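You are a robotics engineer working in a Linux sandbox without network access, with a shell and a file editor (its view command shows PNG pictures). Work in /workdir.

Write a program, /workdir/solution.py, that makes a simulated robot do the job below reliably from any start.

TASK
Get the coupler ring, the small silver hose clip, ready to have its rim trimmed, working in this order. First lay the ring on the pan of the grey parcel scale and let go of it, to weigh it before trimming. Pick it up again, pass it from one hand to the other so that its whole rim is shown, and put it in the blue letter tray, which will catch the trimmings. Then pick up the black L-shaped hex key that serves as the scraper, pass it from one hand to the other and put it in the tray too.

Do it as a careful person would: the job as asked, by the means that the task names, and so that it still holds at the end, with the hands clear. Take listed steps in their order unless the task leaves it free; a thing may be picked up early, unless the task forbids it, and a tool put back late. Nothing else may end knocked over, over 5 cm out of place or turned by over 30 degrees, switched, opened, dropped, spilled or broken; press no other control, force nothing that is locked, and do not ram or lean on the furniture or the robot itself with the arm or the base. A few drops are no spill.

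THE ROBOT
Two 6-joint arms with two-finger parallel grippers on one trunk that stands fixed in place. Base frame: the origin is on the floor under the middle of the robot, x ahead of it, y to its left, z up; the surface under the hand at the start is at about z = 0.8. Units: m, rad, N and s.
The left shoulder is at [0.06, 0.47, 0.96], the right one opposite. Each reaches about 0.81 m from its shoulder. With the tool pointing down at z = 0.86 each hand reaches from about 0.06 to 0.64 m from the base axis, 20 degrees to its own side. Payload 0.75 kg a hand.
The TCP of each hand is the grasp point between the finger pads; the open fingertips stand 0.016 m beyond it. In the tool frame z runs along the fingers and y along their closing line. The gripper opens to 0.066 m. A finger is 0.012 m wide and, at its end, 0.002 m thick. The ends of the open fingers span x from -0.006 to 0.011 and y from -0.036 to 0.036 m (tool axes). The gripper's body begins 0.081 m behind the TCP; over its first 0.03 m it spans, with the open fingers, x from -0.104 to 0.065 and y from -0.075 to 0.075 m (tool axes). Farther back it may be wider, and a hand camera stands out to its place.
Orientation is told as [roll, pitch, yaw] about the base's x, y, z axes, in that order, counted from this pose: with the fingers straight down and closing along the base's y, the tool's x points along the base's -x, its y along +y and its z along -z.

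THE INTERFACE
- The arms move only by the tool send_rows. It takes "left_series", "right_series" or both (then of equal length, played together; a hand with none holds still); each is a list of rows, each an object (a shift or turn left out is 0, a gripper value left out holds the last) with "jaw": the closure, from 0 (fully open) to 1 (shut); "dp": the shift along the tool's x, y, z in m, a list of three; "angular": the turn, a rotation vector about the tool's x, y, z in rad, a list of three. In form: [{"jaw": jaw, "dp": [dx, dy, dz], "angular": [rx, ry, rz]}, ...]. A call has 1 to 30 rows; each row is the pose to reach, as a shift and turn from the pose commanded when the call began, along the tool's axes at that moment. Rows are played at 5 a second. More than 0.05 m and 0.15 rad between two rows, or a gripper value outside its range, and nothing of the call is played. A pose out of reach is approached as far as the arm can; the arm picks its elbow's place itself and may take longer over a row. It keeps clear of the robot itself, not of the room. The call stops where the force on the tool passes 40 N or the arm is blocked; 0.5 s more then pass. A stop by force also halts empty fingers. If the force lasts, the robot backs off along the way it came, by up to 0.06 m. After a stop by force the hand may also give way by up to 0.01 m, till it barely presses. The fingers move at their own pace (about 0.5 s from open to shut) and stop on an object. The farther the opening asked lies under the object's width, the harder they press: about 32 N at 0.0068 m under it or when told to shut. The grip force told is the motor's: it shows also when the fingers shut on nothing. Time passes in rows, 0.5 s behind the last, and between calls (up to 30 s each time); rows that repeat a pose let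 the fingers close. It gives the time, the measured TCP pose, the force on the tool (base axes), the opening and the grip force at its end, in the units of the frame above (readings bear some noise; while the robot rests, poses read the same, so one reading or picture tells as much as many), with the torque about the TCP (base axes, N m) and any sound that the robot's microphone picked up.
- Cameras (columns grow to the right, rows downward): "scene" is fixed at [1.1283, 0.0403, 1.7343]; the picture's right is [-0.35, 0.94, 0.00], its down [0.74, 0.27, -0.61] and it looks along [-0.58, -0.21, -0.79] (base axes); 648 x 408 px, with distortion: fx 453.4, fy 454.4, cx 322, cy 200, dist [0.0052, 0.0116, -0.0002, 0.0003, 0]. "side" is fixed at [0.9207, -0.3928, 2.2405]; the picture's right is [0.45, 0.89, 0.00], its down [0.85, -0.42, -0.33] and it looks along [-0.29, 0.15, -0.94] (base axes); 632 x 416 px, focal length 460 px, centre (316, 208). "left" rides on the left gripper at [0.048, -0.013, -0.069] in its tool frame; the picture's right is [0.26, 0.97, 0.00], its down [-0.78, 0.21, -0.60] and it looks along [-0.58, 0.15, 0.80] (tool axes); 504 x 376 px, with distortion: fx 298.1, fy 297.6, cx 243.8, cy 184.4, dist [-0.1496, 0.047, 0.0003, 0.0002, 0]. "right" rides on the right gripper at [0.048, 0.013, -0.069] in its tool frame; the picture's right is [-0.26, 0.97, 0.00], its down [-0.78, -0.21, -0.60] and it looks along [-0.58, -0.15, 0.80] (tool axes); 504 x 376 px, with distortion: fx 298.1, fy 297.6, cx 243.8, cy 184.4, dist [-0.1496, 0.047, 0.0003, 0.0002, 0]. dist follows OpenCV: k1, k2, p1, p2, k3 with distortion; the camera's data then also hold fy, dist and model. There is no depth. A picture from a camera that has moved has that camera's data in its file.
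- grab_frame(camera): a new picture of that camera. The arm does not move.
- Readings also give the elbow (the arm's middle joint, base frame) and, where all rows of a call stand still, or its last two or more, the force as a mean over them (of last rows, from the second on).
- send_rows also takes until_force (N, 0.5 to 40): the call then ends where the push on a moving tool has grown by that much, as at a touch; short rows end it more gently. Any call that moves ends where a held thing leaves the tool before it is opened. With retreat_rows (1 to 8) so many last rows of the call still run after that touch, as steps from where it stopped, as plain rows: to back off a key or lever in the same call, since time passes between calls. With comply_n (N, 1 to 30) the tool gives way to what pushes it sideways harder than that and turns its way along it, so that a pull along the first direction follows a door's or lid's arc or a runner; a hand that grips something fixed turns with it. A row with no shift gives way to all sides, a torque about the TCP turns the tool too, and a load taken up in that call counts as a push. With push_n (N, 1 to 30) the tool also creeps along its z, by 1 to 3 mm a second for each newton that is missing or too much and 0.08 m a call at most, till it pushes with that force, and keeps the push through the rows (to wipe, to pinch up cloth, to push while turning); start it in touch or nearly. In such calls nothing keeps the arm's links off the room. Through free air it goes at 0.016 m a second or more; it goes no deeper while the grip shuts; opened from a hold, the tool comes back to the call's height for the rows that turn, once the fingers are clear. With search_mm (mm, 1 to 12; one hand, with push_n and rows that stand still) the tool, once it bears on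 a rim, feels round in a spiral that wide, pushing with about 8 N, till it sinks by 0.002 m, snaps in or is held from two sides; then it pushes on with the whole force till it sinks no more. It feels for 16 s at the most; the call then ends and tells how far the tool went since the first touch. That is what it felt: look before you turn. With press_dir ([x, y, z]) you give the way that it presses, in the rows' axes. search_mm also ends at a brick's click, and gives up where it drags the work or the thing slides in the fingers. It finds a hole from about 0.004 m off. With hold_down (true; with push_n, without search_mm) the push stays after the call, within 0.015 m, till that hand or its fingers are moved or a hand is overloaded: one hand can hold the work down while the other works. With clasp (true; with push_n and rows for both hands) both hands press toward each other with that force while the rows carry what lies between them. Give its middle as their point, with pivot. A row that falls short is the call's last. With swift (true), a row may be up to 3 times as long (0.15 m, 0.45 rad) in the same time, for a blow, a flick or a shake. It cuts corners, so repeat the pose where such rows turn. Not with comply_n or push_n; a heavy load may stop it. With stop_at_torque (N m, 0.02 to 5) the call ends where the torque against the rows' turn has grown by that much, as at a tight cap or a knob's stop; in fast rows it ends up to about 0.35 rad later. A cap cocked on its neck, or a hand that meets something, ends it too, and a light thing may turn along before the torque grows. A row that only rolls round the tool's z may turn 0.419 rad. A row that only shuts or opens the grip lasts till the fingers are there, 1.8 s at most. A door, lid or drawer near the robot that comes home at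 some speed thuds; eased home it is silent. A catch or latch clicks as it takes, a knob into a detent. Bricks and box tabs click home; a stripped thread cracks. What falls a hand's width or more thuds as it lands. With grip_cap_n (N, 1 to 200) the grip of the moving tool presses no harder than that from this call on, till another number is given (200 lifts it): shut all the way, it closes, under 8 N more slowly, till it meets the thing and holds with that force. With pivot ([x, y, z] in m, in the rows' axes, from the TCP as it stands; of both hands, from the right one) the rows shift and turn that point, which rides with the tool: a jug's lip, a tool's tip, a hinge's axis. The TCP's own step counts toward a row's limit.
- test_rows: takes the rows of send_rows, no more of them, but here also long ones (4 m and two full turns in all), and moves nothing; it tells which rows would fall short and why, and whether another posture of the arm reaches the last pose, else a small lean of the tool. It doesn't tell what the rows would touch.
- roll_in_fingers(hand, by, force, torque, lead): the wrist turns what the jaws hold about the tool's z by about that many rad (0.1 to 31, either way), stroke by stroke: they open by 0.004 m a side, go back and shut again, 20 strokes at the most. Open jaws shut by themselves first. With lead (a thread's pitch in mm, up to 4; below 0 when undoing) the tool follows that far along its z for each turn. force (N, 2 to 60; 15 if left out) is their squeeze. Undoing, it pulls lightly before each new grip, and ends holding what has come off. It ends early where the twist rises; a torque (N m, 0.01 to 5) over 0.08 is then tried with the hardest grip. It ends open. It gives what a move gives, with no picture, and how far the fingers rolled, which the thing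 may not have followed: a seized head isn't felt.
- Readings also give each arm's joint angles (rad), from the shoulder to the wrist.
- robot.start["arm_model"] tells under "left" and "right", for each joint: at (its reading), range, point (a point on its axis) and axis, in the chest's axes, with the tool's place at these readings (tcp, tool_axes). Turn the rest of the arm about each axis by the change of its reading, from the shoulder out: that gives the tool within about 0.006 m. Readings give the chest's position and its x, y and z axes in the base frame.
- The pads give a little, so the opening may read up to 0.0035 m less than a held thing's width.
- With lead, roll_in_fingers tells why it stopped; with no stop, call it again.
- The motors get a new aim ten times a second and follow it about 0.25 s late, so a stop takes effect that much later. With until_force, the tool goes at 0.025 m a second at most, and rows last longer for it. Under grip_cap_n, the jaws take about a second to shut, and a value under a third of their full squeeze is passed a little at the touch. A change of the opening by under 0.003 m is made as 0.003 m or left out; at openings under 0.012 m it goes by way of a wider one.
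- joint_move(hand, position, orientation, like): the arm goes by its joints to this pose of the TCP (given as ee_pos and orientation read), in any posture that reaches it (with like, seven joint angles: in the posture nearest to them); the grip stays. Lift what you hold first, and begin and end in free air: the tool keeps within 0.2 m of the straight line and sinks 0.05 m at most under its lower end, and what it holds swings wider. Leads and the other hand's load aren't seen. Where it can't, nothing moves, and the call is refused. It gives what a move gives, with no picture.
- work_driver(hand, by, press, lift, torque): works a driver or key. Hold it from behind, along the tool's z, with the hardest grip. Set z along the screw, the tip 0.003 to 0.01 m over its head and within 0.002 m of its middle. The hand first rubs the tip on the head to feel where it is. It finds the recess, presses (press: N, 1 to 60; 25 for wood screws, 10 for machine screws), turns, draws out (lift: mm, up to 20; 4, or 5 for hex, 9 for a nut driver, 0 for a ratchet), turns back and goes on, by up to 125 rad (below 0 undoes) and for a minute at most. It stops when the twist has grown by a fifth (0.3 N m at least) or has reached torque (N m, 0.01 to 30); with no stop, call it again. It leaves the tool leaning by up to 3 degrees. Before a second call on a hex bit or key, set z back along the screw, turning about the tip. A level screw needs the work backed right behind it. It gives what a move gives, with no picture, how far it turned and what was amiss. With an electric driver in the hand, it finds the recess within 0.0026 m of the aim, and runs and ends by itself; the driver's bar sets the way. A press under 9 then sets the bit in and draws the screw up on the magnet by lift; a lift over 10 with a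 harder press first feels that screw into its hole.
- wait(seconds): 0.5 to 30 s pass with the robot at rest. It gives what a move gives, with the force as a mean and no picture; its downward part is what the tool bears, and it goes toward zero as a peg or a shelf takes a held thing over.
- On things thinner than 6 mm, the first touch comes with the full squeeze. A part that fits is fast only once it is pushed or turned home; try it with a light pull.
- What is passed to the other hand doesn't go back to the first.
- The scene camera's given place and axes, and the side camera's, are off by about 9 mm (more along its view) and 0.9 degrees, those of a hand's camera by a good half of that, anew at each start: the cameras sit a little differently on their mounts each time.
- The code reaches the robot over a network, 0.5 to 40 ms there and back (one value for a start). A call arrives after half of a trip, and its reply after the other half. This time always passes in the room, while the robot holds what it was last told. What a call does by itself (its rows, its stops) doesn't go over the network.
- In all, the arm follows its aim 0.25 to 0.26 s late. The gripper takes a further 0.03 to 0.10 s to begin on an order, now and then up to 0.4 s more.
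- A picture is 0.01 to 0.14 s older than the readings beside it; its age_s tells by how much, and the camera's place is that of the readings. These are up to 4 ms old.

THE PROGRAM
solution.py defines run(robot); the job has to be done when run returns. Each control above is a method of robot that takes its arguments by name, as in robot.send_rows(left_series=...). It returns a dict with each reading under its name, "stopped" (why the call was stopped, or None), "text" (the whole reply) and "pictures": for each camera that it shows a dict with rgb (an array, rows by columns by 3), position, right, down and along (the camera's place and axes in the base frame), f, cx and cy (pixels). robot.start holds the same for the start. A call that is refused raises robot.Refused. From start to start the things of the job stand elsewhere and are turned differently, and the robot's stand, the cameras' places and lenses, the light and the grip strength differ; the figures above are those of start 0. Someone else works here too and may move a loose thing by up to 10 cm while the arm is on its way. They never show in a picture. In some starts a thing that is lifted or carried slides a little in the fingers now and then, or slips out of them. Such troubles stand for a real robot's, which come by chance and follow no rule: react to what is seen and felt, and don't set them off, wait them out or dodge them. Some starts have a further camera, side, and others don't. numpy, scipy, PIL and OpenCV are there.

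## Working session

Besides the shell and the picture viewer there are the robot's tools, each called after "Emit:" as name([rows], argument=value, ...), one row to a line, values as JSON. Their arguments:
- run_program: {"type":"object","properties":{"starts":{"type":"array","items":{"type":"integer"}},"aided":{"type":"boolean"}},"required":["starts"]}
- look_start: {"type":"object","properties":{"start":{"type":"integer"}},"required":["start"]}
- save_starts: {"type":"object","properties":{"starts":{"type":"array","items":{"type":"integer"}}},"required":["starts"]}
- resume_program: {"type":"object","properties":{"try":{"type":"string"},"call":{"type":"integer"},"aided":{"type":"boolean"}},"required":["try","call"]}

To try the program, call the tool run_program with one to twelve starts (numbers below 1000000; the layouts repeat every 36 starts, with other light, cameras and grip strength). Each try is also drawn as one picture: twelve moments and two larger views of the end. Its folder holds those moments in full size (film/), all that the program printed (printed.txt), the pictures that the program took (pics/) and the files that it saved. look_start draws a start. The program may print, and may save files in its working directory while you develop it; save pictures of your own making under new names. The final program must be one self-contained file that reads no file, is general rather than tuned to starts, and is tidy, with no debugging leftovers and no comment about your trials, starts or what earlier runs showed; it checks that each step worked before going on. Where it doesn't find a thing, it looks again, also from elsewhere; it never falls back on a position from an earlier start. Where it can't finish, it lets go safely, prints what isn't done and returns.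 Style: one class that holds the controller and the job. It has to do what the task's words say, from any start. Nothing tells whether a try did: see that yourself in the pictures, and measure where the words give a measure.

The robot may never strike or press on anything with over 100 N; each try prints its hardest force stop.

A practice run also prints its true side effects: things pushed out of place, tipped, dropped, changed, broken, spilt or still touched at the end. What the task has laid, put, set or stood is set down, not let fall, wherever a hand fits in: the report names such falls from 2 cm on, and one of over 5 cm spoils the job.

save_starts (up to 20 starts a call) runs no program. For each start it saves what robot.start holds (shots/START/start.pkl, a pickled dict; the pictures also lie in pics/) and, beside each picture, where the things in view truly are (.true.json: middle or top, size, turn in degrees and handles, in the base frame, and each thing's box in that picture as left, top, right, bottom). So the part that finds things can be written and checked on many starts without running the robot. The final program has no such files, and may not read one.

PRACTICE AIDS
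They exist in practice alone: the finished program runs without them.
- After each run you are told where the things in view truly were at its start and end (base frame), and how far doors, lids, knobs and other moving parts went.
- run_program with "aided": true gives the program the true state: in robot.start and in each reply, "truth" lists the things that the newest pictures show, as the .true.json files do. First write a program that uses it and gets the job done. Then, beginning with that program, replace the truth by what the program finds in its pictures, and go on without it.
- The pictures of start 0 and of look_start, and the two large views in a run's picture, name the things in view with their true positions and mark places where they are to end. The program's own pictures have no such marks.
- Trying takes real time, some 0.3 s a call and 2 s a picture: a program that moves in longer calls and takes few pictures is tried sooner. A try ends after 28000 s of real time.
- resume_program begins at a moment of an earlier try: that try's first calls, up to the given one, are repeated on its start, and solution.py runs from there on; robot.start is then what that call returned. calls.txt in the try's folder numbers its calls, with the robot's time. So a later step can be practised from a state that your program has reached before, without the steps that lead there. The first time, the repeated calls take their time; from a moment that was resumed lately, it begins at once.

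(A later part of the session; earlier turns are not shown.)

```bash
        for box in (self.scale, self.tray):
            height = np.where(beyond(box.pose, box.size[:2] / 2, points) < 0, TABLE_Z + box.floor, height)
        return height

    def lying(self, thing, pose):
        """The pose that the thing takes when it lies flat below this one."""
        pose = levelled(pose, to_base(pose, thing.middle))
        return shifted(pose, (self.surface_at(to_base(pose, thing.middle)) + thing.height / 2 - pose[2, 3]) * UP)

    def lies_in(self, thing, box):
        return beyond(box.pose, box.inner, to_base(thing.pose, thing.middle)) < 0

    def obstacles(self, points, apart_from):
        """For all that stands up from the table: how far the points are beside it, and its top."""
        yield points[..., 0] - PLATE_EDGE, PLATE_Z
        yield beyond(self.scale.pose, SCALE_SIZE[:2] / 2, points), TABLE_Z + SCALE_SIZE[2]
        yield np.abs(beyond(self.tray.pose, TRAY_SIZE[:2] / 2 - 0.003, points)) - 0.003, TABLE_Z + TRAY_SIZE[2]
        for thing in (self.ring, self.key):
            if thing is not apart_from and thing.pose is not None and self.holder(thing) is None:
                body = to_base(self.lying(thing, thing.pose), thing.body)
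                yield cKDTree(body[:, :2]).query(points[..., :2])[0] - 0.003, body[:, 2].max()

    def best_plan(self, hand, thing, poses, costs, floors, opening, load=np.zeros((0, 3))):
        """The cheapest tool pose over surfaces at these heights, with the arm's strain and all that is in the way."""
        costs = costs + strain(hand, poses)
        kept = np.argsort(costs)[:6000]
        poses, costs, floors = poses[kept], costs[kept], np.broadcast_to(floors, costs.shape)[kept]
        points = to_base(poses, np.vstack([BODY_POINTS, finger_points(opening), load]))
        gap = points[:, :len(BODY_POINTS), 2].min(1) - floors + 0.004
        for beside, top in self.obstacles(points, thing):
            gap = np.where(top > floors + 0.003, np.minimum(gap, np.maximum(beside, points[..., 2] - top).min(1)), gap)
        costs = costs + excess(0.025 - gap, 0.008) + excess(0.006 - gap, 0.0015)
        pose = poses[costs.argmin()]
        return SimpleNamespace(pose=pose, cost=costs.min(), tilt=np.arcsin(-pose[2, 0]))

    def plan_grip(self, hand, thing, for_passing=False, tilt=0.0, like=None):
        """The best grip on a lying thing; like is a tool pose whose turn should be kept."""
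        lying = self.lying(thing, thing.pose)
        poses, costs = ring_grips(lying) if thing is self.ring else key_grips(lying, for_passing)
        costs = costs + excess(tilt + np.arcsin(poses[:, 2, 0]), 0.1) * (tilt > 0)
        if like is not None:
            costs = costs + np.minimum(15 * angle_between(poses, like), 5) + 50 * np.linalg.norm(poses[:, :2, 3] - like[:2, 3], axis=1)
        plan = self.best_plan(hand, thing, poses, costs, lying[2, 3] - thing.height / 2, thing.opening)
        plan.pose = shifted(plan.pose, (to_base(thing.pose, thing.pivot) - to_base(lying, thing.pivot)))
        return plan

    def plan_place(self, hand, thing, box, for_hand=None):
        """The best tool pose for setting a thing down on a box or, with no box, anywhere handy for for_hand.

        For a thing that the hand doesn't hold yet, it takes a grip at whatever tilt suits the place.
        """
        if box:
            spots = to_base(box.pose, grid(span(box.inner[0], 0.008 if box is self.scale else 0.012), span(box.inner[1], 0.008 if box is self.scale else 0.012), [0.0]))
        else:
            spots = grid(np.arange(0.25, 0.55, 0.025), span(0.4, 0.025), [0.0])
        reach = np.linalg.norm((spots - SHOULDER[hand])[:, :2], axis=1)
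        spots = spots[reach < max(reach.min() + 0.1, 0.63)]
        spots[:, 2] = self.surface_at(spots)
        heading = yaw_of(spots.mean(0) - SHOULDER[hand])
        steepest = 0.95 if box is self.scale else 0.55
        poses, costs, floors = [], [], []
        for turned, tilt in product(span(2.4, 0.2), np.arange(-0.35, steepest, 0.07)):
            rotation = tool_rotation(heading + turned, tilt)
            in_hand = self.in_hand[hand] if self.held[hand] is thing else self.likely_hold(thing, tilt)
            load = to_base(in_hand, thing.body)
            slant = np.arccos(min(abs((rotation @ in_hand[:3, 2])[2]), 1.0))
            if slant > 0.6 and self.held[hand] is thing and abs(tilt) > 0.04:
                continue
            lowest = (np.vstack([load, finger_points(0.004)[:4]]) @ rotation.T)[:, 2].min()
            tools = pose_of(spots - rotation @ [PAD_MIDDLE, 0, TIP_Z] * [1, 1, 0] - lowest * UP, rotation)
            body = to_base(tools, load)
            cost = (tilt / 0.35) ** 2 + 0.1 * turned ** 2 + min((slant / 0.2) ** 2, 10)
            if box:
                outside = beyond(box.pose, box.inner, body).max(1)
                cost = cost + excess(outside + 0.035, 0.02) + excess(outside + 0.002, 0.002)
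            else:
                ground = self.surface_at(body + 0.5 * (body - body.mean(1, keepdims=True)))
                away = np.linalg.norm((to_base(tools, [to_base(in_hand, thing.pivot)])[:, 0] - SHOULDER[for_hand])[:, :2], axis=1)
                cost = (cost + 100 * (np.ptp(ground, axis=1) > 0) + 100 * (beyond(self.tray.pose, TRAY_SIZE[:2] / 2, spots) < 0.05)
                        + 4 * (spots[:, 2] > TABLE_Z) + excess(away - 0.56, 0.02) + excess(0.26 - body[..., 0].min(1), 0.01)
                        + 5 * np.linalg.norm(spots[:, :2] - self.tool[hand][:2, 3], axis=1))
            poses.append(tools), costs.append(cost), floors.append(spots[:, 2])
        load = to_base(self.in_hand[hand], thing.body) if self.held[hand] is thing else np.zeros((0, 3))
        return self.best_plan(hand, thing, np.concatenate(poses), np.concatenate(costs), np.concatenate(floors),
                              thing.widths[1] + 0.008, load)

    def likely_hold(self, thing, tilt):
        """Where a thing will lie in a hand that takes it square, pitched by this tilt."""
        return np.linalg.inv(self.taking_pose(thing, np.eye(4), taking_grips(thing)[0], tilt))

    def taking_pose(self, thing, pose, taking, pitch):
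        """The receiving tool's pose for one of the taking grips, pitched about its closing line."""
        on_housing = thing is self.ring and housing_angle(np.eye(4), taking[:3, 1]) < 30
        depth = 0.0065 if thing is self.ring else 0.009
        return (pose @ pose_of([0.003 * on_housing, 0, 0]) @ taking @ pose_of(rotation=turn(y=-pitch))
                @ pose_of([-PAD_MIDDLE, 0, depth - TIP_Z]))

    def plan_meeting(self, giver, thing, pitch):
        """The giver's pose for the hand-over, and the grip that the receiver is to take."""
        receiver, options = OTHER[giver], []
        for taking in taking_grips(thing):
            in_giver = self.in_hand[giver] @ taking
            crossing = np.degrees(np.arccos(min(abs(in_giver[1, 1]), 1.0)))
            if in_giver[2, 2] > 0:
                continue
            cost = 0.0
            if thing is self.ring:
                cost = (np.interp(housing_angle(np.eye(4), taking[:3, 1]), [0, 15, 45, 58], [3, 6, 6, 0])
                        + excess(75 - crossing, 12) + excess(58 - crossing, 3))
            for yaw in span(0.5, 0.25):
                square = turn(z=SIDE[giver] * np.pi / 2 + yaw) @ turn(y=np.pi / 2) @ turn(z=np.pi)
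                pose = pose_of(MEETING_POINT, square) @ np.linalg.inv(taking)
                offered = pose @ np.linalg.inv(self.in_hand[giver])
                roll = joints_for(giver, offered)[5] - joints_for(giver, self.tool[giver])[5]
                options.append((cost + strain(giver, offered) + strain(receiver, self.taking_pose(thing, pose, taking, pitch))
                                + 4 * yaw ** 2 + 0.1 * abs(roll) + excess(0.3 - to_base(offered, BODY_POINTS)[:, 0].min(), 0.05), offered, taking))
        return min(options, key=lambda option: option[0])[1:]

    # ---- looking

    def look(self, camera):
        picture = self.robot.grab_frame(camera=camera)["pictures"][camera]
        if camera not in HANDS:
            return make_view(picture)
        self.tool[camera] = make_view(picture).pose @ np.linalg.inv(self.camera_on_tool[camera])
        view = make_view(picture, self.mount[camera])
        mask_fingers(view, self.tool[camera], self.opening[camera])
        return view

    def calibrate(self, hand):
        """Finds how the hand's camera sits on its mount from where it shows the fingers."""
        self.set_opening(hand, FULL_OPENING)
        for _ in range(3):
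            picture = self.robot.grab_frame(camera=hand)["pictures"][hand]
            fit = camera_mount(picture, make_view(picture).pose @ np.linalg.inv(self.camera_on_tool[hand]), self.opening[hand])
            if fit.support > 0.7:
                self.mount[hand] = fit.mount
                return
            self.drive(hand, shifted(self.tool[hand], [0.03, SIDE[hand] * 0.04, 0.0]))
        raise RuntimeError(f"the {hand} camera doesn't show the fingers clearly")

    def first_sight(self, box, scene, centre, half):
        """Finds the scale or the tray in the scene camera's picture, if need be with the arms drawn aside."""
        for _ in range(2):
            fit = find_box(scene, box, centre, half)
            fit = find_box(scene, box, fit.pose[:2, 3], (0.1, 0.1))
            if fit.support > 0.45:
                box.pose = box.in_scene = pose_of([*fit.pose[:2, 3], TABLE_Z], turn(z=yaw_of(fit.pose[:3, 0])))
                return
            for hand in HANDS:
                self.drive(hand, self.parking_pose(hand))
            scene = self.look("scene")
        raise RuntimeError(f"the {box.name} isn't to be seen")

    def track(self, box):
        """Follows the scale or the tray with the scene camera, in case it has been moved."""
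        scene = self.look("scene")
        stayed = fit_outline(scene, box.outline, box.in_scene, [0.002] * 3 + [0.01] * 3, (3, 2), box.signed, box.image(scene))
        if stayed.support < 0.6:
            fit = find_box(scene, box, box.in_scene[:2, 3], (0.14, 0.14))
            if fit.support > max(stayed.support + 0.15, 0.5):
                now = pose_of([*fit.pose[:2, 3], TABLE_Z], turn(z=yaw_of(fit.pose[:3, 0])))
                box.pose, box.in_scene = shifted(now, box.pose[:3, 3] - box.in_scene[:3, 3]), now
                box.surveyor = None

    def survey(self, hand, box):
        """Measures the place of the scale or the tray with the camera of the hand that is to work there."""
        if box.surveyor == hand:
            return
        self.make_room(hand)
        self.set_opening(hand, FULL_OPENING)
        heading = yaw_of(box.pose[:3, 3] - SHOULDER[hand])
        for turned in (0.0, 0.5, -0.5):
            ahead = turn(z=heading + turned)[:, 0]
            self.move(hand, pose_of(box.pose[:3, 3] - ahead * box.size[0] * 0.55 + 0.22 * UP, tool_rotation(heading + turned)), 0.02)
            fit = find_box(self.look(hand), box, box.pose[:2, 3], (0.085, 0.085), yaw_of(box.pose[:3, 0]) + span(0.12, 0.04), 0.04)
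            if fit.support > 0.55 and fit.shown > 0.3:
                pose = levelled(fit.pose, self.tool[hand][:3, 3])
                box.pose, box.surveyor = pose_of([*pose[:2, 3], TABLE_Z], box.pose[:3, :3]), hand
                self.scene_error = box.pose[:3, 3] - box.in_scene[:3, 3]
                return
            self.track(box)
        raise RuntimeError(f"the {hand} hand's camera doesn't find the {box.name}")

    def scene_guesses(self, scene, thing):
        """Where the scene camera makes out the thing, the likeliest place first."""
        plane = pose_of([0.5, 0.0, TABLE_Z + thing.height / 2])
        poses = [shifted(pose, self.scene_error) for pose, _ in thing.candidates(scene, plane, (0.38, 0.62), 12)]
        return [pose for pose in poses if to_base(pose, thing.middle)[0] > PLATE_EDGE] or poses

    def search_spots(self, thing):
        """Where to look for a thing: where it was, where the scene camera sees it, and then all over the table."""
        yield to_base(thing.pose, thing.middle)
        for hand in HANDS:
            self.park(hand)
        for box in (self.scale, self.tray):
            self.track(box)
        for pose in self.scene_guesses(self.look("scene"), thing)[:3]:
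            yield to_base(pose, thing.middle)
        spots = grid([0.25, 0.4, 0.55, 0.7], span(0.4, 0.2), [TABLE_Z])
        yield from spots[np.argsort(np.linalg.norm(spots - to_base(thing.pose, thing.middle), axis=1))]

    def find(self, thing, hand=None):
        """Finds a lying thing with a hand's camera."""
        best = None
        for spot in self.search_spots(thing):
            hand = hand or min(HANDS, key=lambda h: max(np.linalg.norm((spot - SHOULDER[h])[:2]), 0.6) + 0.1 * distance(self.tool[h], pose_of(spot)))
            self.make_room(hand)
            self.set_opening(hand, FULL_OPENING)
            heading = yaw_of(spot - SHOULDER[hand]) if spot[0] > 0.27 else -SIDE[hand] * 0.5
            self.move(hand, pose_of([*spot[:2], self.surface_at(spot) + 0.17], tool_rotation(heading)) @ pose_of([0.04, 0, 0]), 0.03)
            fit = self.sight(self.look(hand), thing, spot)
            if fit.quality > thing.sure:
                thing.pose = fit.pose
                return
            best, hand = max(best or fit, fit, key=lambda f: f.quality), None
        if best.quality < thing.sure / 2:
            raise RuntimeError(f"the {thing.name} isn't to be seen")
        thing.pose = best.pose

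    def sight(self, view, thing, spot):
        """The best fit of a thing that lies on the table, the scale or in the tray, somewhere about a spot."""
        heights = [TABLE_Z] + [TABLE_Z + self.scale.floor] * int(beyond(self.scale.pose, SCALE_SIZE[:2] / 2, spot) < 0.03)
        fits = []
        for height in heights:
            for pose, score in thing.candidates(view, pose_of([*spot[:2], height + thing.height / 2]), (0.2, 0.2), 3):
                fit = fit_outline(view, thing.outline, pose, [0.01, 0.01, 0.008, 0.03, 0.03, 0.1], (4, 2, 2), thing.signed)
                fit.quality = score * fit.support * (to_base(fit.pose, thing.middle)[0] > PLATE_EDGE)
                fit.pose = housing_turn(view, fit.pose) if thing is self.ring else fit.pose
                fits.append(fit)
        return max(fits, key=lambda fit: fit.quality)

    def look_closer(self, hand, thing, standoff):
        """Measures a lying thing anew from a hand that hovers over it."""
        view = self.look(hand)
        lying = self.lying(thing, thing.pose)
        expected = shifted(lying, to_base(thing.pose, thing.pivot) - to_base(lying, thing.pivot))
        if thing is self.key or standoff > 0.05:
            expected[2, 3] = lying[2, 3]
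        fit = refit(view, thing, expected, 0.006 + 0.25 * standoff, 0.04)
        if fit.support < thing.borne_out or fit.shown < 0.25:
            raise RuntimeError(f"the {thing.name} is no longer where it was")
        thing.pose = housing_turn(view, fit.pose) if thing is self.ring else fit.pose

    # ---- moving

    def read(self, reply):
        for hand in HANDS:
            rotation = Rotation.from_euler("xyz", reply[f"{hand}_orientation"]).as_matrix() @ FINGERS_DOWN
            self.tool[hand] = pose_of(reply[f"{hand}_ee_pos"], rotation)
            self.opening[hand] = reply[f"{hand}_gripper_width"]

    def take_aim(self, hand):
        """Sets the commanded pose to the measured one, so that rows start from a known pose."""
        aim = self.tool[hand]
        angles = Rotation.from_matrix(aim[:3, :3] @ FINGERS_DOWN).as_euler("xyz")
        self.aim[hand] = aim
        self.read(self.robot.joint_move(hand=hand, position=aim[:3, 3].tolist(), orientation=angles.tolist()))

    def play(self, hand, aims, **row_extras):
        """Sends tool aims as rows, and tells whether all were played in full."""
        for first in range(0, len(aims), 20):
            steps = np.linalg.inv(self.aim[hand]) @ np.array(aims[first:first + 20])
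            rows = [dict(dp=step[:3, 3].tolist(), angular=rotation_vector(step[:3, :3]).tolist(), **row_extras) for step in steps]
            reply = self.robot.send_rows(**{f"{hand}_series": rows})
            self.read(reply)
            self.aim[hand] = self.tool[hand] if reply["stopped"] else self.aim[hand] @ steps[-1]
            fell_short = "out of reach" in reply["text"]
            if fell_short:
                self.take_aim(hand)
            for holder in HANDS:
                self.check_hold(holder)
            if reply["stopped"] or fell_short:
                return False
        return True

    def set_opening(self, hand, opening):
        if opening and abs(opening - self.opening[hand]) < 0.002:
            return True
        return self.play(hand, [self.aim[hand]], jaw=float(1 - opening / FULL_OPENING))

    def drive(self, hand, goal, learn=True, path=None):
        """One move to the goal, with each joint's aim leading it by the lag that it showed last."""
        path = joint_path(hand, self.tool[hand], goal) if path is None else path
        rising = path[-1] > path[-12]
        moving = np.ptp(path, axis=0) > 0.0012
        lag = self.lag[hand]
        lead = np.where(moving, np.where(np.gradient(path, axis=0) > 0, lag[0], lag[1]), lag.mean(0))
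        lead[-6:] = np.where(moving, np.where(rising, lag[0], lag[1]), lag.mean(0))
        aims, last = [], self.aim[hand]
        for index, joints in enumerate(path + lead):
            aim = pose_for(hand, np.minimum(joints, [9, 9, -0.1, 3.03, 2.19, 3.03]))
            left = distance(aim, goal) + 0.3 * angle_between(aim, goal)
            size = max(distance(aim, last) / 0.03, angle_between(aim, last) / 0.09) / np.clip(left / 0.08, 0.4, 1)
            if size > 1 or index == len(path) - 1:
                parts = int(max(distance(aim, last) / 0.048, angle_between(aim, last) / 0.145)) + 1
                step = np.linalg.inv(last) @ aim
                aims += [last @ pose_of(step[:3, 3] * k / parts, turn(*rotation_vector(step[:3, :3]) * k / parts)) for k in range(1, parts + 1)]
                last = aim
        played = self.play(hand, aims + aims[-1:] * (len(aims) > 1))
        if played and learn:
            shown = np.clip(joints_for(hand, self.aim[hand]) - joints_for(hand, self.tool[hand]), JOINT_LAG[1] - 0.04, JOINT_LAG[0] + 0.04)
            lag[0] = np.where(moving & rising, shown, lag[0])
            lag[1] = np.where(moving & ~rising, shown, lag[1])
        return played

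    def move(self, hand, goal, tolerance):
        """Goes to the goal, or as near as the arm reaches, over all that is in the way."""
        goal = pulled_in(hand, goal)
        for _ in range(6):
            if distance(self.tool[hand], goal) < tolerance and angle_between(self.tool[hand], goal) < 0.015 + 5 * tolerance:
                return
            if not self.drive(hand, goal, path=self.clear_path(hand, goal)) and distance(self.tool[hand], goal) > tolerance + 0.01:
                raise RuntimeError(f"the {hand} arm was stopped on its way")

    def clear_path(self, hand, goal):
        """The joint path to a goal, arched where the hand would pass close over something."""
        path = joint_path(hand, self.tool[hand], goal)
        if distance(self.tool[hand], goal) < 0.08 and angle_between(self.tool[hand], goal) < 0.35:
            return path
        poses = np.array([pose_for(hand, joints) for joints in path])
        load = [to_base(self.in_hand[hand], self.held[hand].body)] if self.held[hand] else []
        points = to_base(poses, np.vstack([BODY_POINTS, finger_points(self.opening[hand])] + load))
        short = TABLE_Z + 0.03 - points[..., 2].min(1)
        for beside, top in self.obstacles(points, None):
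            short = np.maximum(short, np.where(beside < 0.03, top + 0.025 - points[..., 2], -1).max(1))
        arch = np.sin(np.linspace(0, np.pi, len(path)))
        lift = np.clip((short / np.maximum(arch, 0.3))[6:-6].max(), 0, 0.08)
        return np.array([joints_for(hand, pulled_in(hand, shifted(pose, lift * up * UP))) for pose, up in zip(poses, arch)]) if lift else path

    def touch_down(self, hand, goal, start):
        """Lowers the hand from a height over the goal in short steps till the surface stops it."""
        self.move(hand, shifted(goal, start * UP), 0.002)
        step = 0.004
        while self.tool[hand][2, 3] > goal[2, 3] - 0.025:
            height, lag = self.tool[hand][2, 3], self.lag[hand].copy()
            if not self.drive(hand, pulled_in(hand, pose_of([*goal[:2, 3], height - step], goal[:3, :3]))):
                return
            sunk = height - self.tool[hand][2, 3]
            if sunk < 0.7 * step:
                self.lag[hand] = lag
            if sunk < 0.0015 and step > 0.004:
                return
            step = 0.004 if sunk > 0.002 else 0.007
        raise RuntimeError(f"the {hand} hand found no surface")

    def withdraw(self, hand):
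        """Draws the hand away from what it worked at: up from the table, or back from the other hand."""
        tool = self.tool[hand]
        if tool[2, 2] > -0.55:
            self.move(hand, tool @ pose_of([0, 0, -0.07]), 0.02)
        elif tool[2, 3] < 0.91:
            self.move(hand, pose_of([*tool[:2, 3], 0.925], tool[:3, :3]), 0.015)

    def parking_pose(self, hand):
        return pose_of([0.25, SIDE[hand] * 0.44, 1.03], tool_rotation(-SIDE[hand] * 0.2))

    def park(self, hand):
        self.withdraw(hand) if self.tool[hand][2, 3] < 0.91 else None
        self.move(hand, self.parking_pose(hand), 0.04)

    def make_room(self, hand):
        self.park(OTHER[hand])


def run(robot):
    RingAndKeyJob(robot).run()
EOF
cat > dev/z_debug.py <<'EOF'


# ======== dev only ========
import pickle, time, os
np.set_printoptions(precision=4, suppress=True, linewidth=200)
LOG = []; VIEWS = []
class Spy:
    def __init__(s, r): s.r = r; s.start = r.start; s.Refused = r.Refused; s.n = 0; s.truth = r.start.get('truth'); s.clock = 0
    def __getattr__(s, name):
        def f(**kw):
            r = getattr(s.r, name)(**kw); s.n += 1
            s.truth = r.get('truth', s.truth); s.clock = r.get('clock', s.clock)
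            t = r['text']
            if r.get('stopped') or (name != 'grab_frame' and not t.startswith('clock')) or 'heard' in t:
                print('   !! call', s.n, name, r.get('stopped'), '|', t[:t.find('clock:')][:250].replace('\n', ' '), [l for l in t.split('\n') if 'heard' in l])
            LOG.append((s.n, name, kw, {k: v for k, v in r.items() if k not in ('pictures', 'text')}))
            return r
        return f
def _draw(v, pose, ol, text):
    im = np.ascontiguousarray(np.uint8(v.rgb[..., ::-1])); im[v.free == 0] = im[v.free == 0] // 2 + np.uint8([30, 0, 30])
    for p in outline_pixels(v, pose, ol)[1]:
        if np.abs(p).max() < 3000: cv2.circle(im, tuple(np.int32(np.round(p))), 1, (0, 255, 0), -1)
    cv2.line(im, *[tuple(np.int32(np.clip(q, -3000, 3000))) for q in project(v, to_base(pose, [[0, 0, 0], [.012, 0, 0]]))], (0, 0, 255), 1)
    cv2.putText(im, text, (4, 368), 0, .55, (0, 255, 255), 2); cv2.imwrite('ov_%03d.jpg' % SPY.n, im)
def _rec(kind, view, what, fit, **kw):
    VIEWS.append(dict(n=SPY.n, kind=kind, what=what.name, pose=view.pose, rgb=np.uint8(view.rgb), free=view.free > 0, fit=fit.pose, support=fit.support, tool=dict(JOB.tool), truth=SPY.truth, **kw))
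_refit, _find_box = refit, find_box
def refit(view, thing, expected, slack, tilt, turns=(np.eye(3),)):
    fit = _refit(view, thing, expected, slack, tilt, turns)
    d = (to_base(fit.pose, thing.pivot) - to_base(expected, thing.pivot)) * 1e3
    P = housing_turn(view, fit.pose) if thing.name == 'ring' else fit.pose
    print('  [%d] refit %s sup %.2f shown %.2f moved %s rot %s hturn %.0f' % (SPY.n, thing.name, fit.support, fit.shown, d.round(1), np.degrees(rotation_vector(expected[:3, :3].T @ fit.pose[:3, :3])).round(0), np.degrees(yaw_of(expected[:3, :3].T @ P[:3, 0]))))
    _draw(view, P, thing.outline, '%d %.2f' % (SPY.n, fit.support)); _rec('refit', view, thing, fit, expected=expected, slack=slack, tilt=tilt, turns=turns)
    return fit
def find_box(view, box, *a):
    fit = _find_box(view, box, *a)
    print('  [%d] box %s sup %.2f shown %.2f at %s tilt %.1f' % (SPY.n, box.name, fit.support, fit.shown, fit.pose[:3, 3].round(3), np.degrees(np.arccos(fit.pose[2, 2]))))
    _draw(view, fit.pose, box.outline, '%d %.2f' % (SPY.n, fit.support)); _rec('box', view, box, fit, args=a)
    return fit
def _wrap(name, after=None):
    f = getattr(RingAndKeyJob, name)
    def g(self, *a, **k):
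        if not after: print('[%d] t%.0f %s %s' % (SPY.n, SPY.clock, name, ' '.join(getattr(x, 'name', x) for x in a if isinstance(x, str) or hasattr(x, 'name'))))
        r = f(self, *a, **k)
        if after: after(self, r, *a)
        return r
    setattr(RingAndKeyJob, name, g)
for _n in ('pick_up', 'hand_over', 'put', 'set_aside', 'find', 'survey', 'recover'): _wrap(_n)
def _sight(self, fit, view, thing, spot):
    print('  [%d] sight %s q %.2f sup %.2f shown %.2f at %s off %s' % (SPY.n, thing.name, fit.quality, fit.support, fit.shown, to_base(fit.pose, thing.middle).round(3), ((to_base(fit.pose, thing.middle) - spot) * 1e3).round(0)))
    _draw(view, fit.pose, thing.outline, '%d q%.2f' % (SPY.n, fit.quality)); _rec('sight', view, thing, fit, spot=spot)
_wrap('sight', _sight)
def _touch(self, r, hand, goal, start):
    print('  [%d] touched, off goal mm %s tilt %.0f' % (SPY.n, ((self.tool[hand] - goal)[:3, 3] * 1e3).round(1), np.degrees(np.arccos(-goal[2, 2]))))
_wrap('touch_down', _touch)
_wrap('grasp', lambda self, r, hand, thing, ih: print('  [%d] grasp w %.4f in hand %s' % (SPY.n, self.opening[hand], (ih[:3, 3] * 1e3).round(1))))
_wrap('survey', lambda self, r, hand, box: print('    box now', box.pose[:2, 3].round(3)))
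_wrap('check_ring_in_hand', lambda self, r, hand: print('    in hand', (self.in_hand[hand][:3, 3] * 1e3).round(1)))
_sd = RingAndKeyJob.set_down
def _set_down(self, hand, thing, plan):
    print('  set_down cost %.1f tilt %.0f at %s' % (plan.cost, np.degrees(plan.tilt), plan.pose[:3, 3].round(3))); _sd(self, hand, thing, plan)
RingAndKeyJob.set_down = _set_down
_mv = RingAndKeyJob.move
def _move(self, hand, goal, tol):
    n = SPY.n; _mv(self, hand, goal, tol); e = distance(self.tool[hand], pulled_in(hand, goal))
    if SPY.n - n > 3 or e > tol: print('    (move took %d calls, left %.1f mm of %.1f)' % (SPY.n - n, e * 1e3, tol * 1e3))
RingAndKeyJob.move = _move
def run(robot):
    global SPY, JOB
    SPY = Spy(robot); JOB = RingAndKeyJob(SPY); t = time.process_time()
    try: JOB.run()
    finally:
        print('calls', SPY.n, 'cpu', round(time.process_time() - t), 'lag', {h: (JOB.lag[h] * 1e3).round(0).tolist() for h in HANDS})
        pickle.dump(LOG, open('log.pkl', 'wb')); pickle.dump(VIEWS, open('views.pkl', 'wb'))
EOF
cat > build.sh <<'EOF'
#!/bin/bash
cd /workdir
cat src/a_geometry.py src/a_kinematics.py src/b_vision.py src/c_finders.py src/d_grips.py src/e_job.py > solution.py
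[ "$1" = dev ] && cat dev/z_debug.py >> solution.py
python3 -c "import ast;ast.parse(open('/workdir/solution.py').read())"; wc -l solution.py
EOF
chmod +x build.sh; ./build.sh dev
cat > dev/t_plan.py <<'EOF'
exec(open('/workdir/dev/lib.py').read())
sys.argv+=['','']
exec('def tpose'+open('/workdir/dev/t_find.py').read().split("def tpose")[1].split("ims=[]")[0])
def job(i):
    s=start(i);J=RingAndKeyJob(SimpleNamespace(start=s));T=truths(i)
    for n in('ring','key','scale','tray'): getattr(J,n).pose=tpose(n,T)
    J.key.pose[2,3]=.8025
    return J
if __name__=='__main__':
  for i in range(36):
    J=job(i);t=time.time()
    f=lambda p:'%.0f/%.0f'%(min(p.cost,999),np.degrees(np.arccos(-p.pose[2,2])))
    P={n:[fn(h) for h in HANDS] for n,fn in dict(ring=lambda h:J.plan_grip(h,J.ring),pan=lambda h:J.plan_place(h,J.ring,J.scale),key=lambda h:J.plan_grip(h,J.key,True),trayR=lambda h:J.plan_place(h,J.ring,J.tray)).items()}
    r=HANDS[np.argmin([p.cost for p in P['trayR']])];g=OTHER[r]
    out='%d R=%s '%(i,r[0])+' '.join('%s %s'%(n,'|'.join(f(p) for p in ps)) for n,ps in P.items())
    pan=P['pan'][HANDS.index(g)]
    if pan.cost<100:
        J2=job(i);J2.ring.pose=J.lying(J.ring,pan.pose@J.likely_hold(J.ring,pan.tilt));out+=' repick '+f(J2.plan_grip(g,J2.ring))
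    p=P['trayR'][HANDS.index(r)];J.ring.pose=J.lying(J.ring,p.pose@J.likely_hold(J.ring,p.tilt))
    J.held[r]=J.key;J.in_hand[r]=J.likely_hold(J.key,np.clip(p.tilt,.2,.4));out+=' trayK '+f(J.plan_place(r,J.key,J.tray))
    print(out,'%.1fs'%(time.time()-t))
EOF
python3 dev/t_plan.py
```

```text
1303 solution.py
0 R=r ring 0/0|0/0 pan 8/48|0/0 key 1/5|0/0 trayR 999/28|5/24 repick 8/50 trayK 11/16 7.4s
1 R=r ring 1/0|1/0 pan 1/12|0/0 key 0/0|4/25 trayR 4/20|1/12 repick 1/15 trayK 3/12 7.2s
2 R=r ring 0/0|1/20 pan 6/44|0/0 key 1/11|0/0 trayR 999/28|4/20 repick 6/45 trayK 9/24 6.8s
3 R=r ring 0/nan|0/nan pan 5/40|0/0 key 0/0|0/0 trayR 917/28|6/24 repick 5/45 trayK 9/20 7.3s
4 R=r ring 0/0|6/30 pan 7/44|0/0 key 0/nan|0/nan trayR 962/28|6/24 repick 6/45 trayK 11/16 6.9s
5 R=r ring 4/0|5/5 pan 2/24|0/0 key 0/5|2/10 trayR 5/24|1/16 repick 2/25 trayK 7/12 7.0s
6 R=l ring 0/0|999/50 pan 0/0|0/0 key 0/0|6/25 trayR 6/24|999/28 repick 0/0 trayK 9/20 7.1s
7 R=l ring 0/0|999/50 pan 0/4|0/0 key 0/0|5/25 trayR 0/12|999/28 repick 0/nan trayK 1/12 7.1s
8 R=r ring 0/nan|7/40 pan 2/24|0/0 key 1/5|0/0 trayR 348/28|5/24 repick 2/25 trayK 14/24 7.8s
9 R=r ring 0/0|2/30 pan 2/28|0/0 key 0/0|5/22 trayR 48/28|1/12 repick 3/30 trayK 8/12 7.3s
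10 R=r ring 0/0|2/25 pan 10/48|0/0 key 6/7|7/11 trayR 922/28|2/12 repick 8/50 trayK 5/16 7.4s
11 R=r ring 0/5|1/20 pan 8/44|0/0 key 0/0|0/0 trayR 510/28|2/12 repick 6/45 trayK 5/20 7.4s
12 R=r ring 0/0|3/30 pan 6/44|0/0 key 0/0|0/0 trayR 529/28|2/12 repick 6/45 trayK 7/12 7.0s
13 R=r ring 0/0|0/nan pan 161/52|0/0 key 4/26|0/0 trayR 999/28|0/12 trayK 2/12 7.2s
14 R=l ring 0/0|999/50 pan 0/0|0/0 key 0/0|999/29 trayR 2/16|999/28 repick 0/0 trayK 3/16 7.1s
15 R=l ring 0/nan|1/15 pan 0/12|0/0 key 1/0|1/0 trayR 0/8|25/28 repick 0/nan trayK 2/12 7.2s
16 R=r ring 0/0|4/35 pan 3/32|0/0 key 1/10|0/0 trayR 854/28|1/8 repick 3/35 trayK 3/16 7.2s
17 R=r ring 0/0|5/40 pan 2/24|0/0 key 0/0|0/0 trayR 26/28|5/24 repick 2/25 trayK 15/28 7.2s
18 R=r ring 0/0|0/0 pan 6/44|0/0 key 0/0|1/11 trayR 999/28|6/28 repick 6/45 trayK 9/24 7.0s
19 R=l ring 1/10|1/15 pan 1/16|0/0 key 0/0|1/10 trayR 0/8|13/28 repick 0/0 trayK 0/8 7.0s
20 R=r ring 0/nan|1/20 pan 3/32|0/0 key 2/20|0/0 trayR 83/28|3/12 repick 3/30 trayK 6/20 6.8s
21 R=r ring 0/0|0/5 pan 5/40|0/0 key 0/nan|0/0 trayR 999/28|0/12 repick 4/40 trayK 4/16 7.1s
22 R=r ring 0/nan|0/0 pan 4/36|0/0 key 1/5|0/0 trayR 999/28|3/12 repick 4/40 trayK 7/16 6.7s
23 R=l ring 0/nan|6/45 pan 0/0|0/0 key 0/5|999/29 trayR 2/16|907/28 repick 0/0 trayK 13/12 6.8s
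24 R=l ring 4/20|6/20 pan 0/4|0/0 key 0/5|7/18 trayR 0/8|178/28 repick 0/0 trayK 1/16 7.3s
25 R=r ring 0/0|4/40 pan 5/40|0/0 key 2/20|0/0 trayR 999/28|1/8 repick 5/40 trayK 1/12 6.3s
26 R=l ring 0/0|999/50 pan 0/0|0/0 key 6/21|13/27 trayR 6/24|52/28 repick 0/nan trayK 8/20 6.2s
27 R=r ring 0/nan|0/10 pan 4/36|0/nan key 0/0|0/0 trayR 347/28|0/8 repick 3/35 trayK 0/8 6.9s
28 R=r ring 0/0|0/0 pan 3/32|0/0 key 0/0|0/0 trayR 30/28|0/0 repick 3/30 trayK 0/12 7.5s
29 R=l ring 0/nan|8/30 pan 0/0|0/0 key 0/0|999/29 trayR 5/12|999/28 repick 0/0 trayK 8/24 7.6s
30 R=r ring 1/20|0/0 pan 8/44|0/0 key 0/0|0/0 trayR 218/28|5/8 repick 6/45 trayK 7/24 7.0s
31 R=r ring 0/nan|2/25 pan 1/20|0/0 key 0/nan|0/nan trayR 999/28|2/12 repick 1/20 trayK 5/12 6.9s
32 R=r ring 0/nan|999/50 pan 0/4|0/0 key 0/5|0/5 trayR 19/28|1/8 repick 0/5 trayK 3/12 7.1s
33 R=r ring 0/0|3/35 pan 3/28|0/0 key 0/0|4/25 trayR 999/28|3/16 repick 3/30 trayK 15/16 7.1s
34 R=r ring 0/0|7/45 pan 0/4|0/0 key 0/0|1/10 trayR 5/28|2/12 repick 0/5 trayK 7/12 7.1s
35 R=l ring 0/0|11/50 pan 0/4|0/0 key 0/0|0/10 trayR 0/0|172/28 repick 0/nan trayK 0/8 6.7s/workdir/dev/t_plan.py:12: RuntimeWarning: invalid value encountered in arccos
  f=lambda p:'%.0f/%.0f'%(min(p.cost,999),np.degrees(np.arccos(-p.pose[2,2])))
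```

```bash
cd /workdir && ls && wc -l src/* dev/* solution.py && cat build.sh && cat src/a_geometry.py src/a_kinematics.py
```

```text
build.sh
dev
pics
reach.py
runs
shots
solution.py
src
start0
summ.py
v
   122 src/a_geometry.py
    77 src/a_kinematics.py
   250 src/b_vision.py
   113 src/c_finders.py
    66 src/d_grips.py
   601 src/e_job.py
     5 dev/fing.pkl
    78 dev/fing.py
    17 dev/fing2.pkl
    49 dev/fing2.py
    17 dev/lag.py
    22 dev/lib.py
    12 dev/mont.py
    86 dev/mounts.pkl
    28 dev/ov.py
    23 dev/p1.py
    40 dev/p2.py
    26 dev/p3.py
    63 dev/pbase.py
    12 dev/t_box.py
     9 dev/t_crop.py
    26 dev/t_find.py
     8 dev/t_geo.py
    15 dev/t_mount.py
    10 dev/t_mount2.py
    21 dev/t_plan.py
    74 dev/z_debug.py
  1303 solution.py
  3173 total
#!/bin/bash
cd /workdir
cat src/a_geometry.py src/a_kinematics.py src/b_vision.py src/c_finders.py src/d_grips.py src/e_job.py > solution.py
[ "$1" = dev ] && cat dev/z_debug.py >> solution.py
python3 -c "import ast;ast.parse(open('/workdir/solution.py').read())"; wc -l solution.py
"""Weighs the hose clip, then passes it and the hex key from hand to hand into the letter tray.

Poses are 4x4 matrices in the base frame; units are m, rad, N and s. The fixed camera gives rough
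places, and each hand's own camera guides its fingers over the last centimetres.
"""
from itertools import product
from types import SimpleNamespace

import cv2
import numpy as np
from scipy.ndimage import gaussian_filter1d, map_coordinates
from scipy.spatial import cKDTree
from scipy.spatial.transform import Rotation

HANDS = ("left", "right")
OTHER = {"left": "right", "right": "left"}
SIDE = {"left": 1, "right": -1}
UP = np.array([0.0, 0.0, 1.0])

# The arms.
SHOULDER = {"left": np.array([0.06, 0.47, 0.96]), "right": np.array([0.06, -0.47, 0.96])}
UPPER_ARM, FOREARM, WRIST_TO_TCP = 0.3059, 0.3, 0.1997
MAX_STRETCH = 0.6025
FINGERS_DOWN = np.diag([-1.0, 1.0, -1.0])
FULL_OPENING = 0.066
TIP_Z = 0.0166
PAD_X = (-0.00115, 0.00865)
PAD_MIDDLE = 0.0035
PLATE_EDGE, PLATE_Z = 0.178, 0.828
# How far an aim has to lead each joint to move it up (first row) and down against its friction.
JOINT_LAG = np.array([[0.004, 0.022, 0.011, 0.006, 0.006, 0.003], [-0.004, -0.012, -0.005, -0.006, -0.006, -0.003]])

# The things.
TABLE_Z = 0.8
RING_RADIUS, RING_WALL, RING_HEIGHT = 0.0203, 0.0009, 0.012
KEY_LONG, KEY_SHORT, KEY_BEND, KEY_THICK = 0.0925, 0.0335, 0.007, 0.005
SCALE_SIZE = np.array([0.22, 0.17, 0.018])
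TRAY_SIZE = np.array([0.343, 0.251, 0.065])
TRAY_FLOOR = 0.004
PAN_HALF, TRAY_INNER_HALF = np.array([0.052, 0.073]), np.array([0.165, 0.12])
KEY_GIVER_AT, KEY_RECEIVER_AT = 0.017, 0.052

# The job.
MEETING_POINT = np.array([0.42, 0.0, 0.97])
TOO_COSTLY = 30
ATTEMPTS = 8


# ---------------------------------------------------------------- geometry

def unit(vector):
    vector = np.asarray(vector, float)
    return vector / (np.linalg.norm(vector, axis=-1, keepdims=True) + 1e-12)


def turn(x=0.0, y=0.0, z=0.0):
    return Rotation.from_rotvec([x, y, z]).as_matrix()


def rotation_vector(rotation):
    return Rotation.from_matrix(rotation).as_rotvec()


def pose_of(position=(0, 0, 0), rotation=np.eye(3)):
    """One pose, or many from many positions or rotations."""
    pose = np.zeros(np.broadcast_shapes(np.shape(position)[:-1], np.shape(rotation)[:-2]) + (4, 4))
    pose[..., :3, :3], pose[..., :3, 3], pose[..., 3, 3] = rotation, position, 1
    return pose


def shifted(pose, shift):
    """The pose moved along the base's axes."""
    return pose_of(pose[..., :3, 3] + shift, pose[..., :3, :3])


def to_base(pose, points):
    origin = pose[:3, 3] if pose.ndim == 2 else pose[:, None, :3, 3]
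    return np.asarray(points) @ np.swapaxes(pose[..., :3, :3], -1, -2) + origin


def to_local(pose, points):
    return (np.asarray(points) - pose[:3, 3]) @ pose[:3, :3]


def distance(pose, other):
    return np.linalg.norm(pose[:3, 3] - other[:3, 3])


def angle_between(poses, other):
    trace = (poses[..., :3, :3] * other[:3, :3]).sum((-1, -2))
    return np.arccos(np.clip((trace - 1) / 2, -1, 1))


def yaw_of(vector):
    return np.arctan2(vector[1], vector[0])


def levelled(pose, pivot):
    """The pose, turned about a point the shortest way that stands its z axis upright."""
    normal = pose[:3, 2] * np.sign(pose[2, 2])
    rotation = turn(*unit(np.cross(normal, UP)) * np.arccos(min(normal[2], 1.0)))
    return pose_of(pivot + rotation @ (pose[:3, 3] - pivot), rotation @ pose[:3, :3])


def beyond(pose, half, points):
    """How far points lie outside an oblong about a pose; below zero inside it."""
    return (np.abs(to_local(pose, points)[..., :2]) - half).max(-1)


def excess(value, scale):
    """A cost that is zero up to zero and 1 at the scale."""
    return (np.maximum(value, 0) / scale) ** 2


def grid(*axes):
    return np.stack(np.meshgrid(*axes, indexing="ij"), -1).reshape(-1, len(axes))


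def span(half, step):
    count = int(round(half / step))
    return np.arange(-count, count + 1) * step


# ---------------------------------------------------------------- the arms
# Joint angles: waist, upper arm's rise, elbow, forearm roll, wrist bend, hand roll.

def wrist_vector(hand, poses):
    return poses[..., :3, 3] - WRIST_TO_TCP * poses[..., :3, 2] - SHOULDER[hand]


def joints_for(hand, poses):
    """Joint angles, elbow up, for one tool pose or many."""
    def angle_about(axis, start, end):
        return np.arctan2((np.cross(start, end) * axis).sum(-1), (start * end).sum(-1))

    wrist, fingers = wrist_vector(hand, poses), poses[..., :3, 2]
    waist = np.arctan2(wrist[..., 1], wrist[..., 0])
    rise = np.arcsin(unit(wrist)[..., 2])
    length = np.clip(np.linalg.norm(wrist, axis=-1), 0.05, UPPER_ARM + FOREARM - 1e-6)
    upper = rise + np.arccos((UPPER_ARM ** 2 + length ** 2 - FOREARM ** 2) / (2 * UPPER_ARM * length))
    fore = rise - np.arccos((FOREARM ** 2 + length ** 2 - UPPER_ARM ** 2) / (2 * FOREARM * length))
    forearm = np.stack([np.cos(waist) * np.cos(fore), np.sin(waist) * np.cos(fore), np.sin(fore)], -1)
    hinge = unit(np.cross(forearm, fingers))
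    return np.stack([waist, upper, fore - upper, angle_about(forearm, np.cross(UP, wrist), hinge),
                     np.arccos(np.clip((forearm * fingers).sum(-1), -1, 1)),
                     angle_about(fingers, hinge, poses[..., :3, 1])], -1)


def pose_for(hand, joints):
    waist, upper, elbow, forearm_roll, bend, roll = joints
    upper_arm = turn(z=waist) @ turn(y=-upper)
    forearm = upper_arm @ turn(y=-elbow)
    tool = forearm @ turn(x=forearm_roll) @ turn(y=bend + np.pi / 2) @ turn(z=roll)
    return pose_of(SHOULDER[hand] + UPPER_ARM * upper_arm[:, 0] + FOREARM * forearm[:, 0] + WRIST_TO_TCP * tool[:, 2], tool)


def pulled_in(hand, pose):
    """The pose, drawn level towards the shoulder as far as the arm needs to reach it."""
    wrist = wrist_vector(hand, pose)
    level = wrist * [1, 1, 0]
    over = np.linalg.norm(level) - np.sqrt(max(MAX_STRETCH ** 2 - wrist[2] ** 2, 0.0))
    return shifted(pose, -unit(level) * max(over, 0.0))


def tool_rotation(heading, tilt=0.0, lean=0.0):
    """Fingers down with the camera behind them, tilted towards the heading, leant to its left."""
    return turn(z=heading) @ turn(y=-tilt) @ turn(x=lean) @ FINGERS_DOWN


def strain(hand, poses):
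    """The cost of tool poses near or past the arm's limits."""
    joints = joints_for(hand, poses)
    stretch = np.linalg.norm(wrist_vector(hand, poses), axis=-1)
    return (excess(stretch - 0.585, 0.012) + excess(stretch - 0.599, 0.0007) + excess(0.27 - stretch, 0.01)
            + excess(np.abs(joints[..., 3]) - 2.2, 0.1) + excess(np.abs(joints[..., 5]) - 2.6, 0.06)
            + excess(joints[..., 4] - 2.0, 0.03) + excess(0.35 - joints[..., 4], 0.04))


def joint_path(hand, start, goal):
    """Joint angles along the way: straight if the tool turns little, else evenly in the joints."""
    share = np.linspace(0, 1, 61)[:, None]
    if angle_between(start, goal) > 0.35 or distance(start, goal) > 0.2:
        return joints_for(hand, start) * (1 - share) + joints_for(hand, goal) * share
    turns = Rotation.from_rotvec(share * rotation_vector(goal[:3, :3] @ start[:3, :3].T)).as_matrix()
    return joints_for(hand, pose_of(start[:3, 3] * (1 - share) + goal[:3, 3] * share, turns @ start[:3, :3]))


def finger_points(opening):
    """Points on the fingers' surfaces, in the tool frame; the first four are the tips."""
    return np.array([[x, side * (opening / 2 + 0.002 + 0.43 * back), TIP_Z - back]
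                     for back in (0, 0.015, 0.03, 0.045) for side in (-1, 1)
                     for x in (PAD_X[0] - 0.35 * back, PAD_X[1] + 0.2 * back)])


BODY_POINTS = np.vstack([grid([-0.03, 0.03], span(0.075, 0.015), [-0.081]),
                         grid([-0.104, -0.085, -0.065, 0.048, 0.065], [-0.022, 0, 0.022], [-0.081]),
                         grid([-0.104, 0.065], [-0.022, 0.022], [-0.111]),
                         grid([0.04, 0.056], [-0.02, 0, 0.02], [-0.062])])
```

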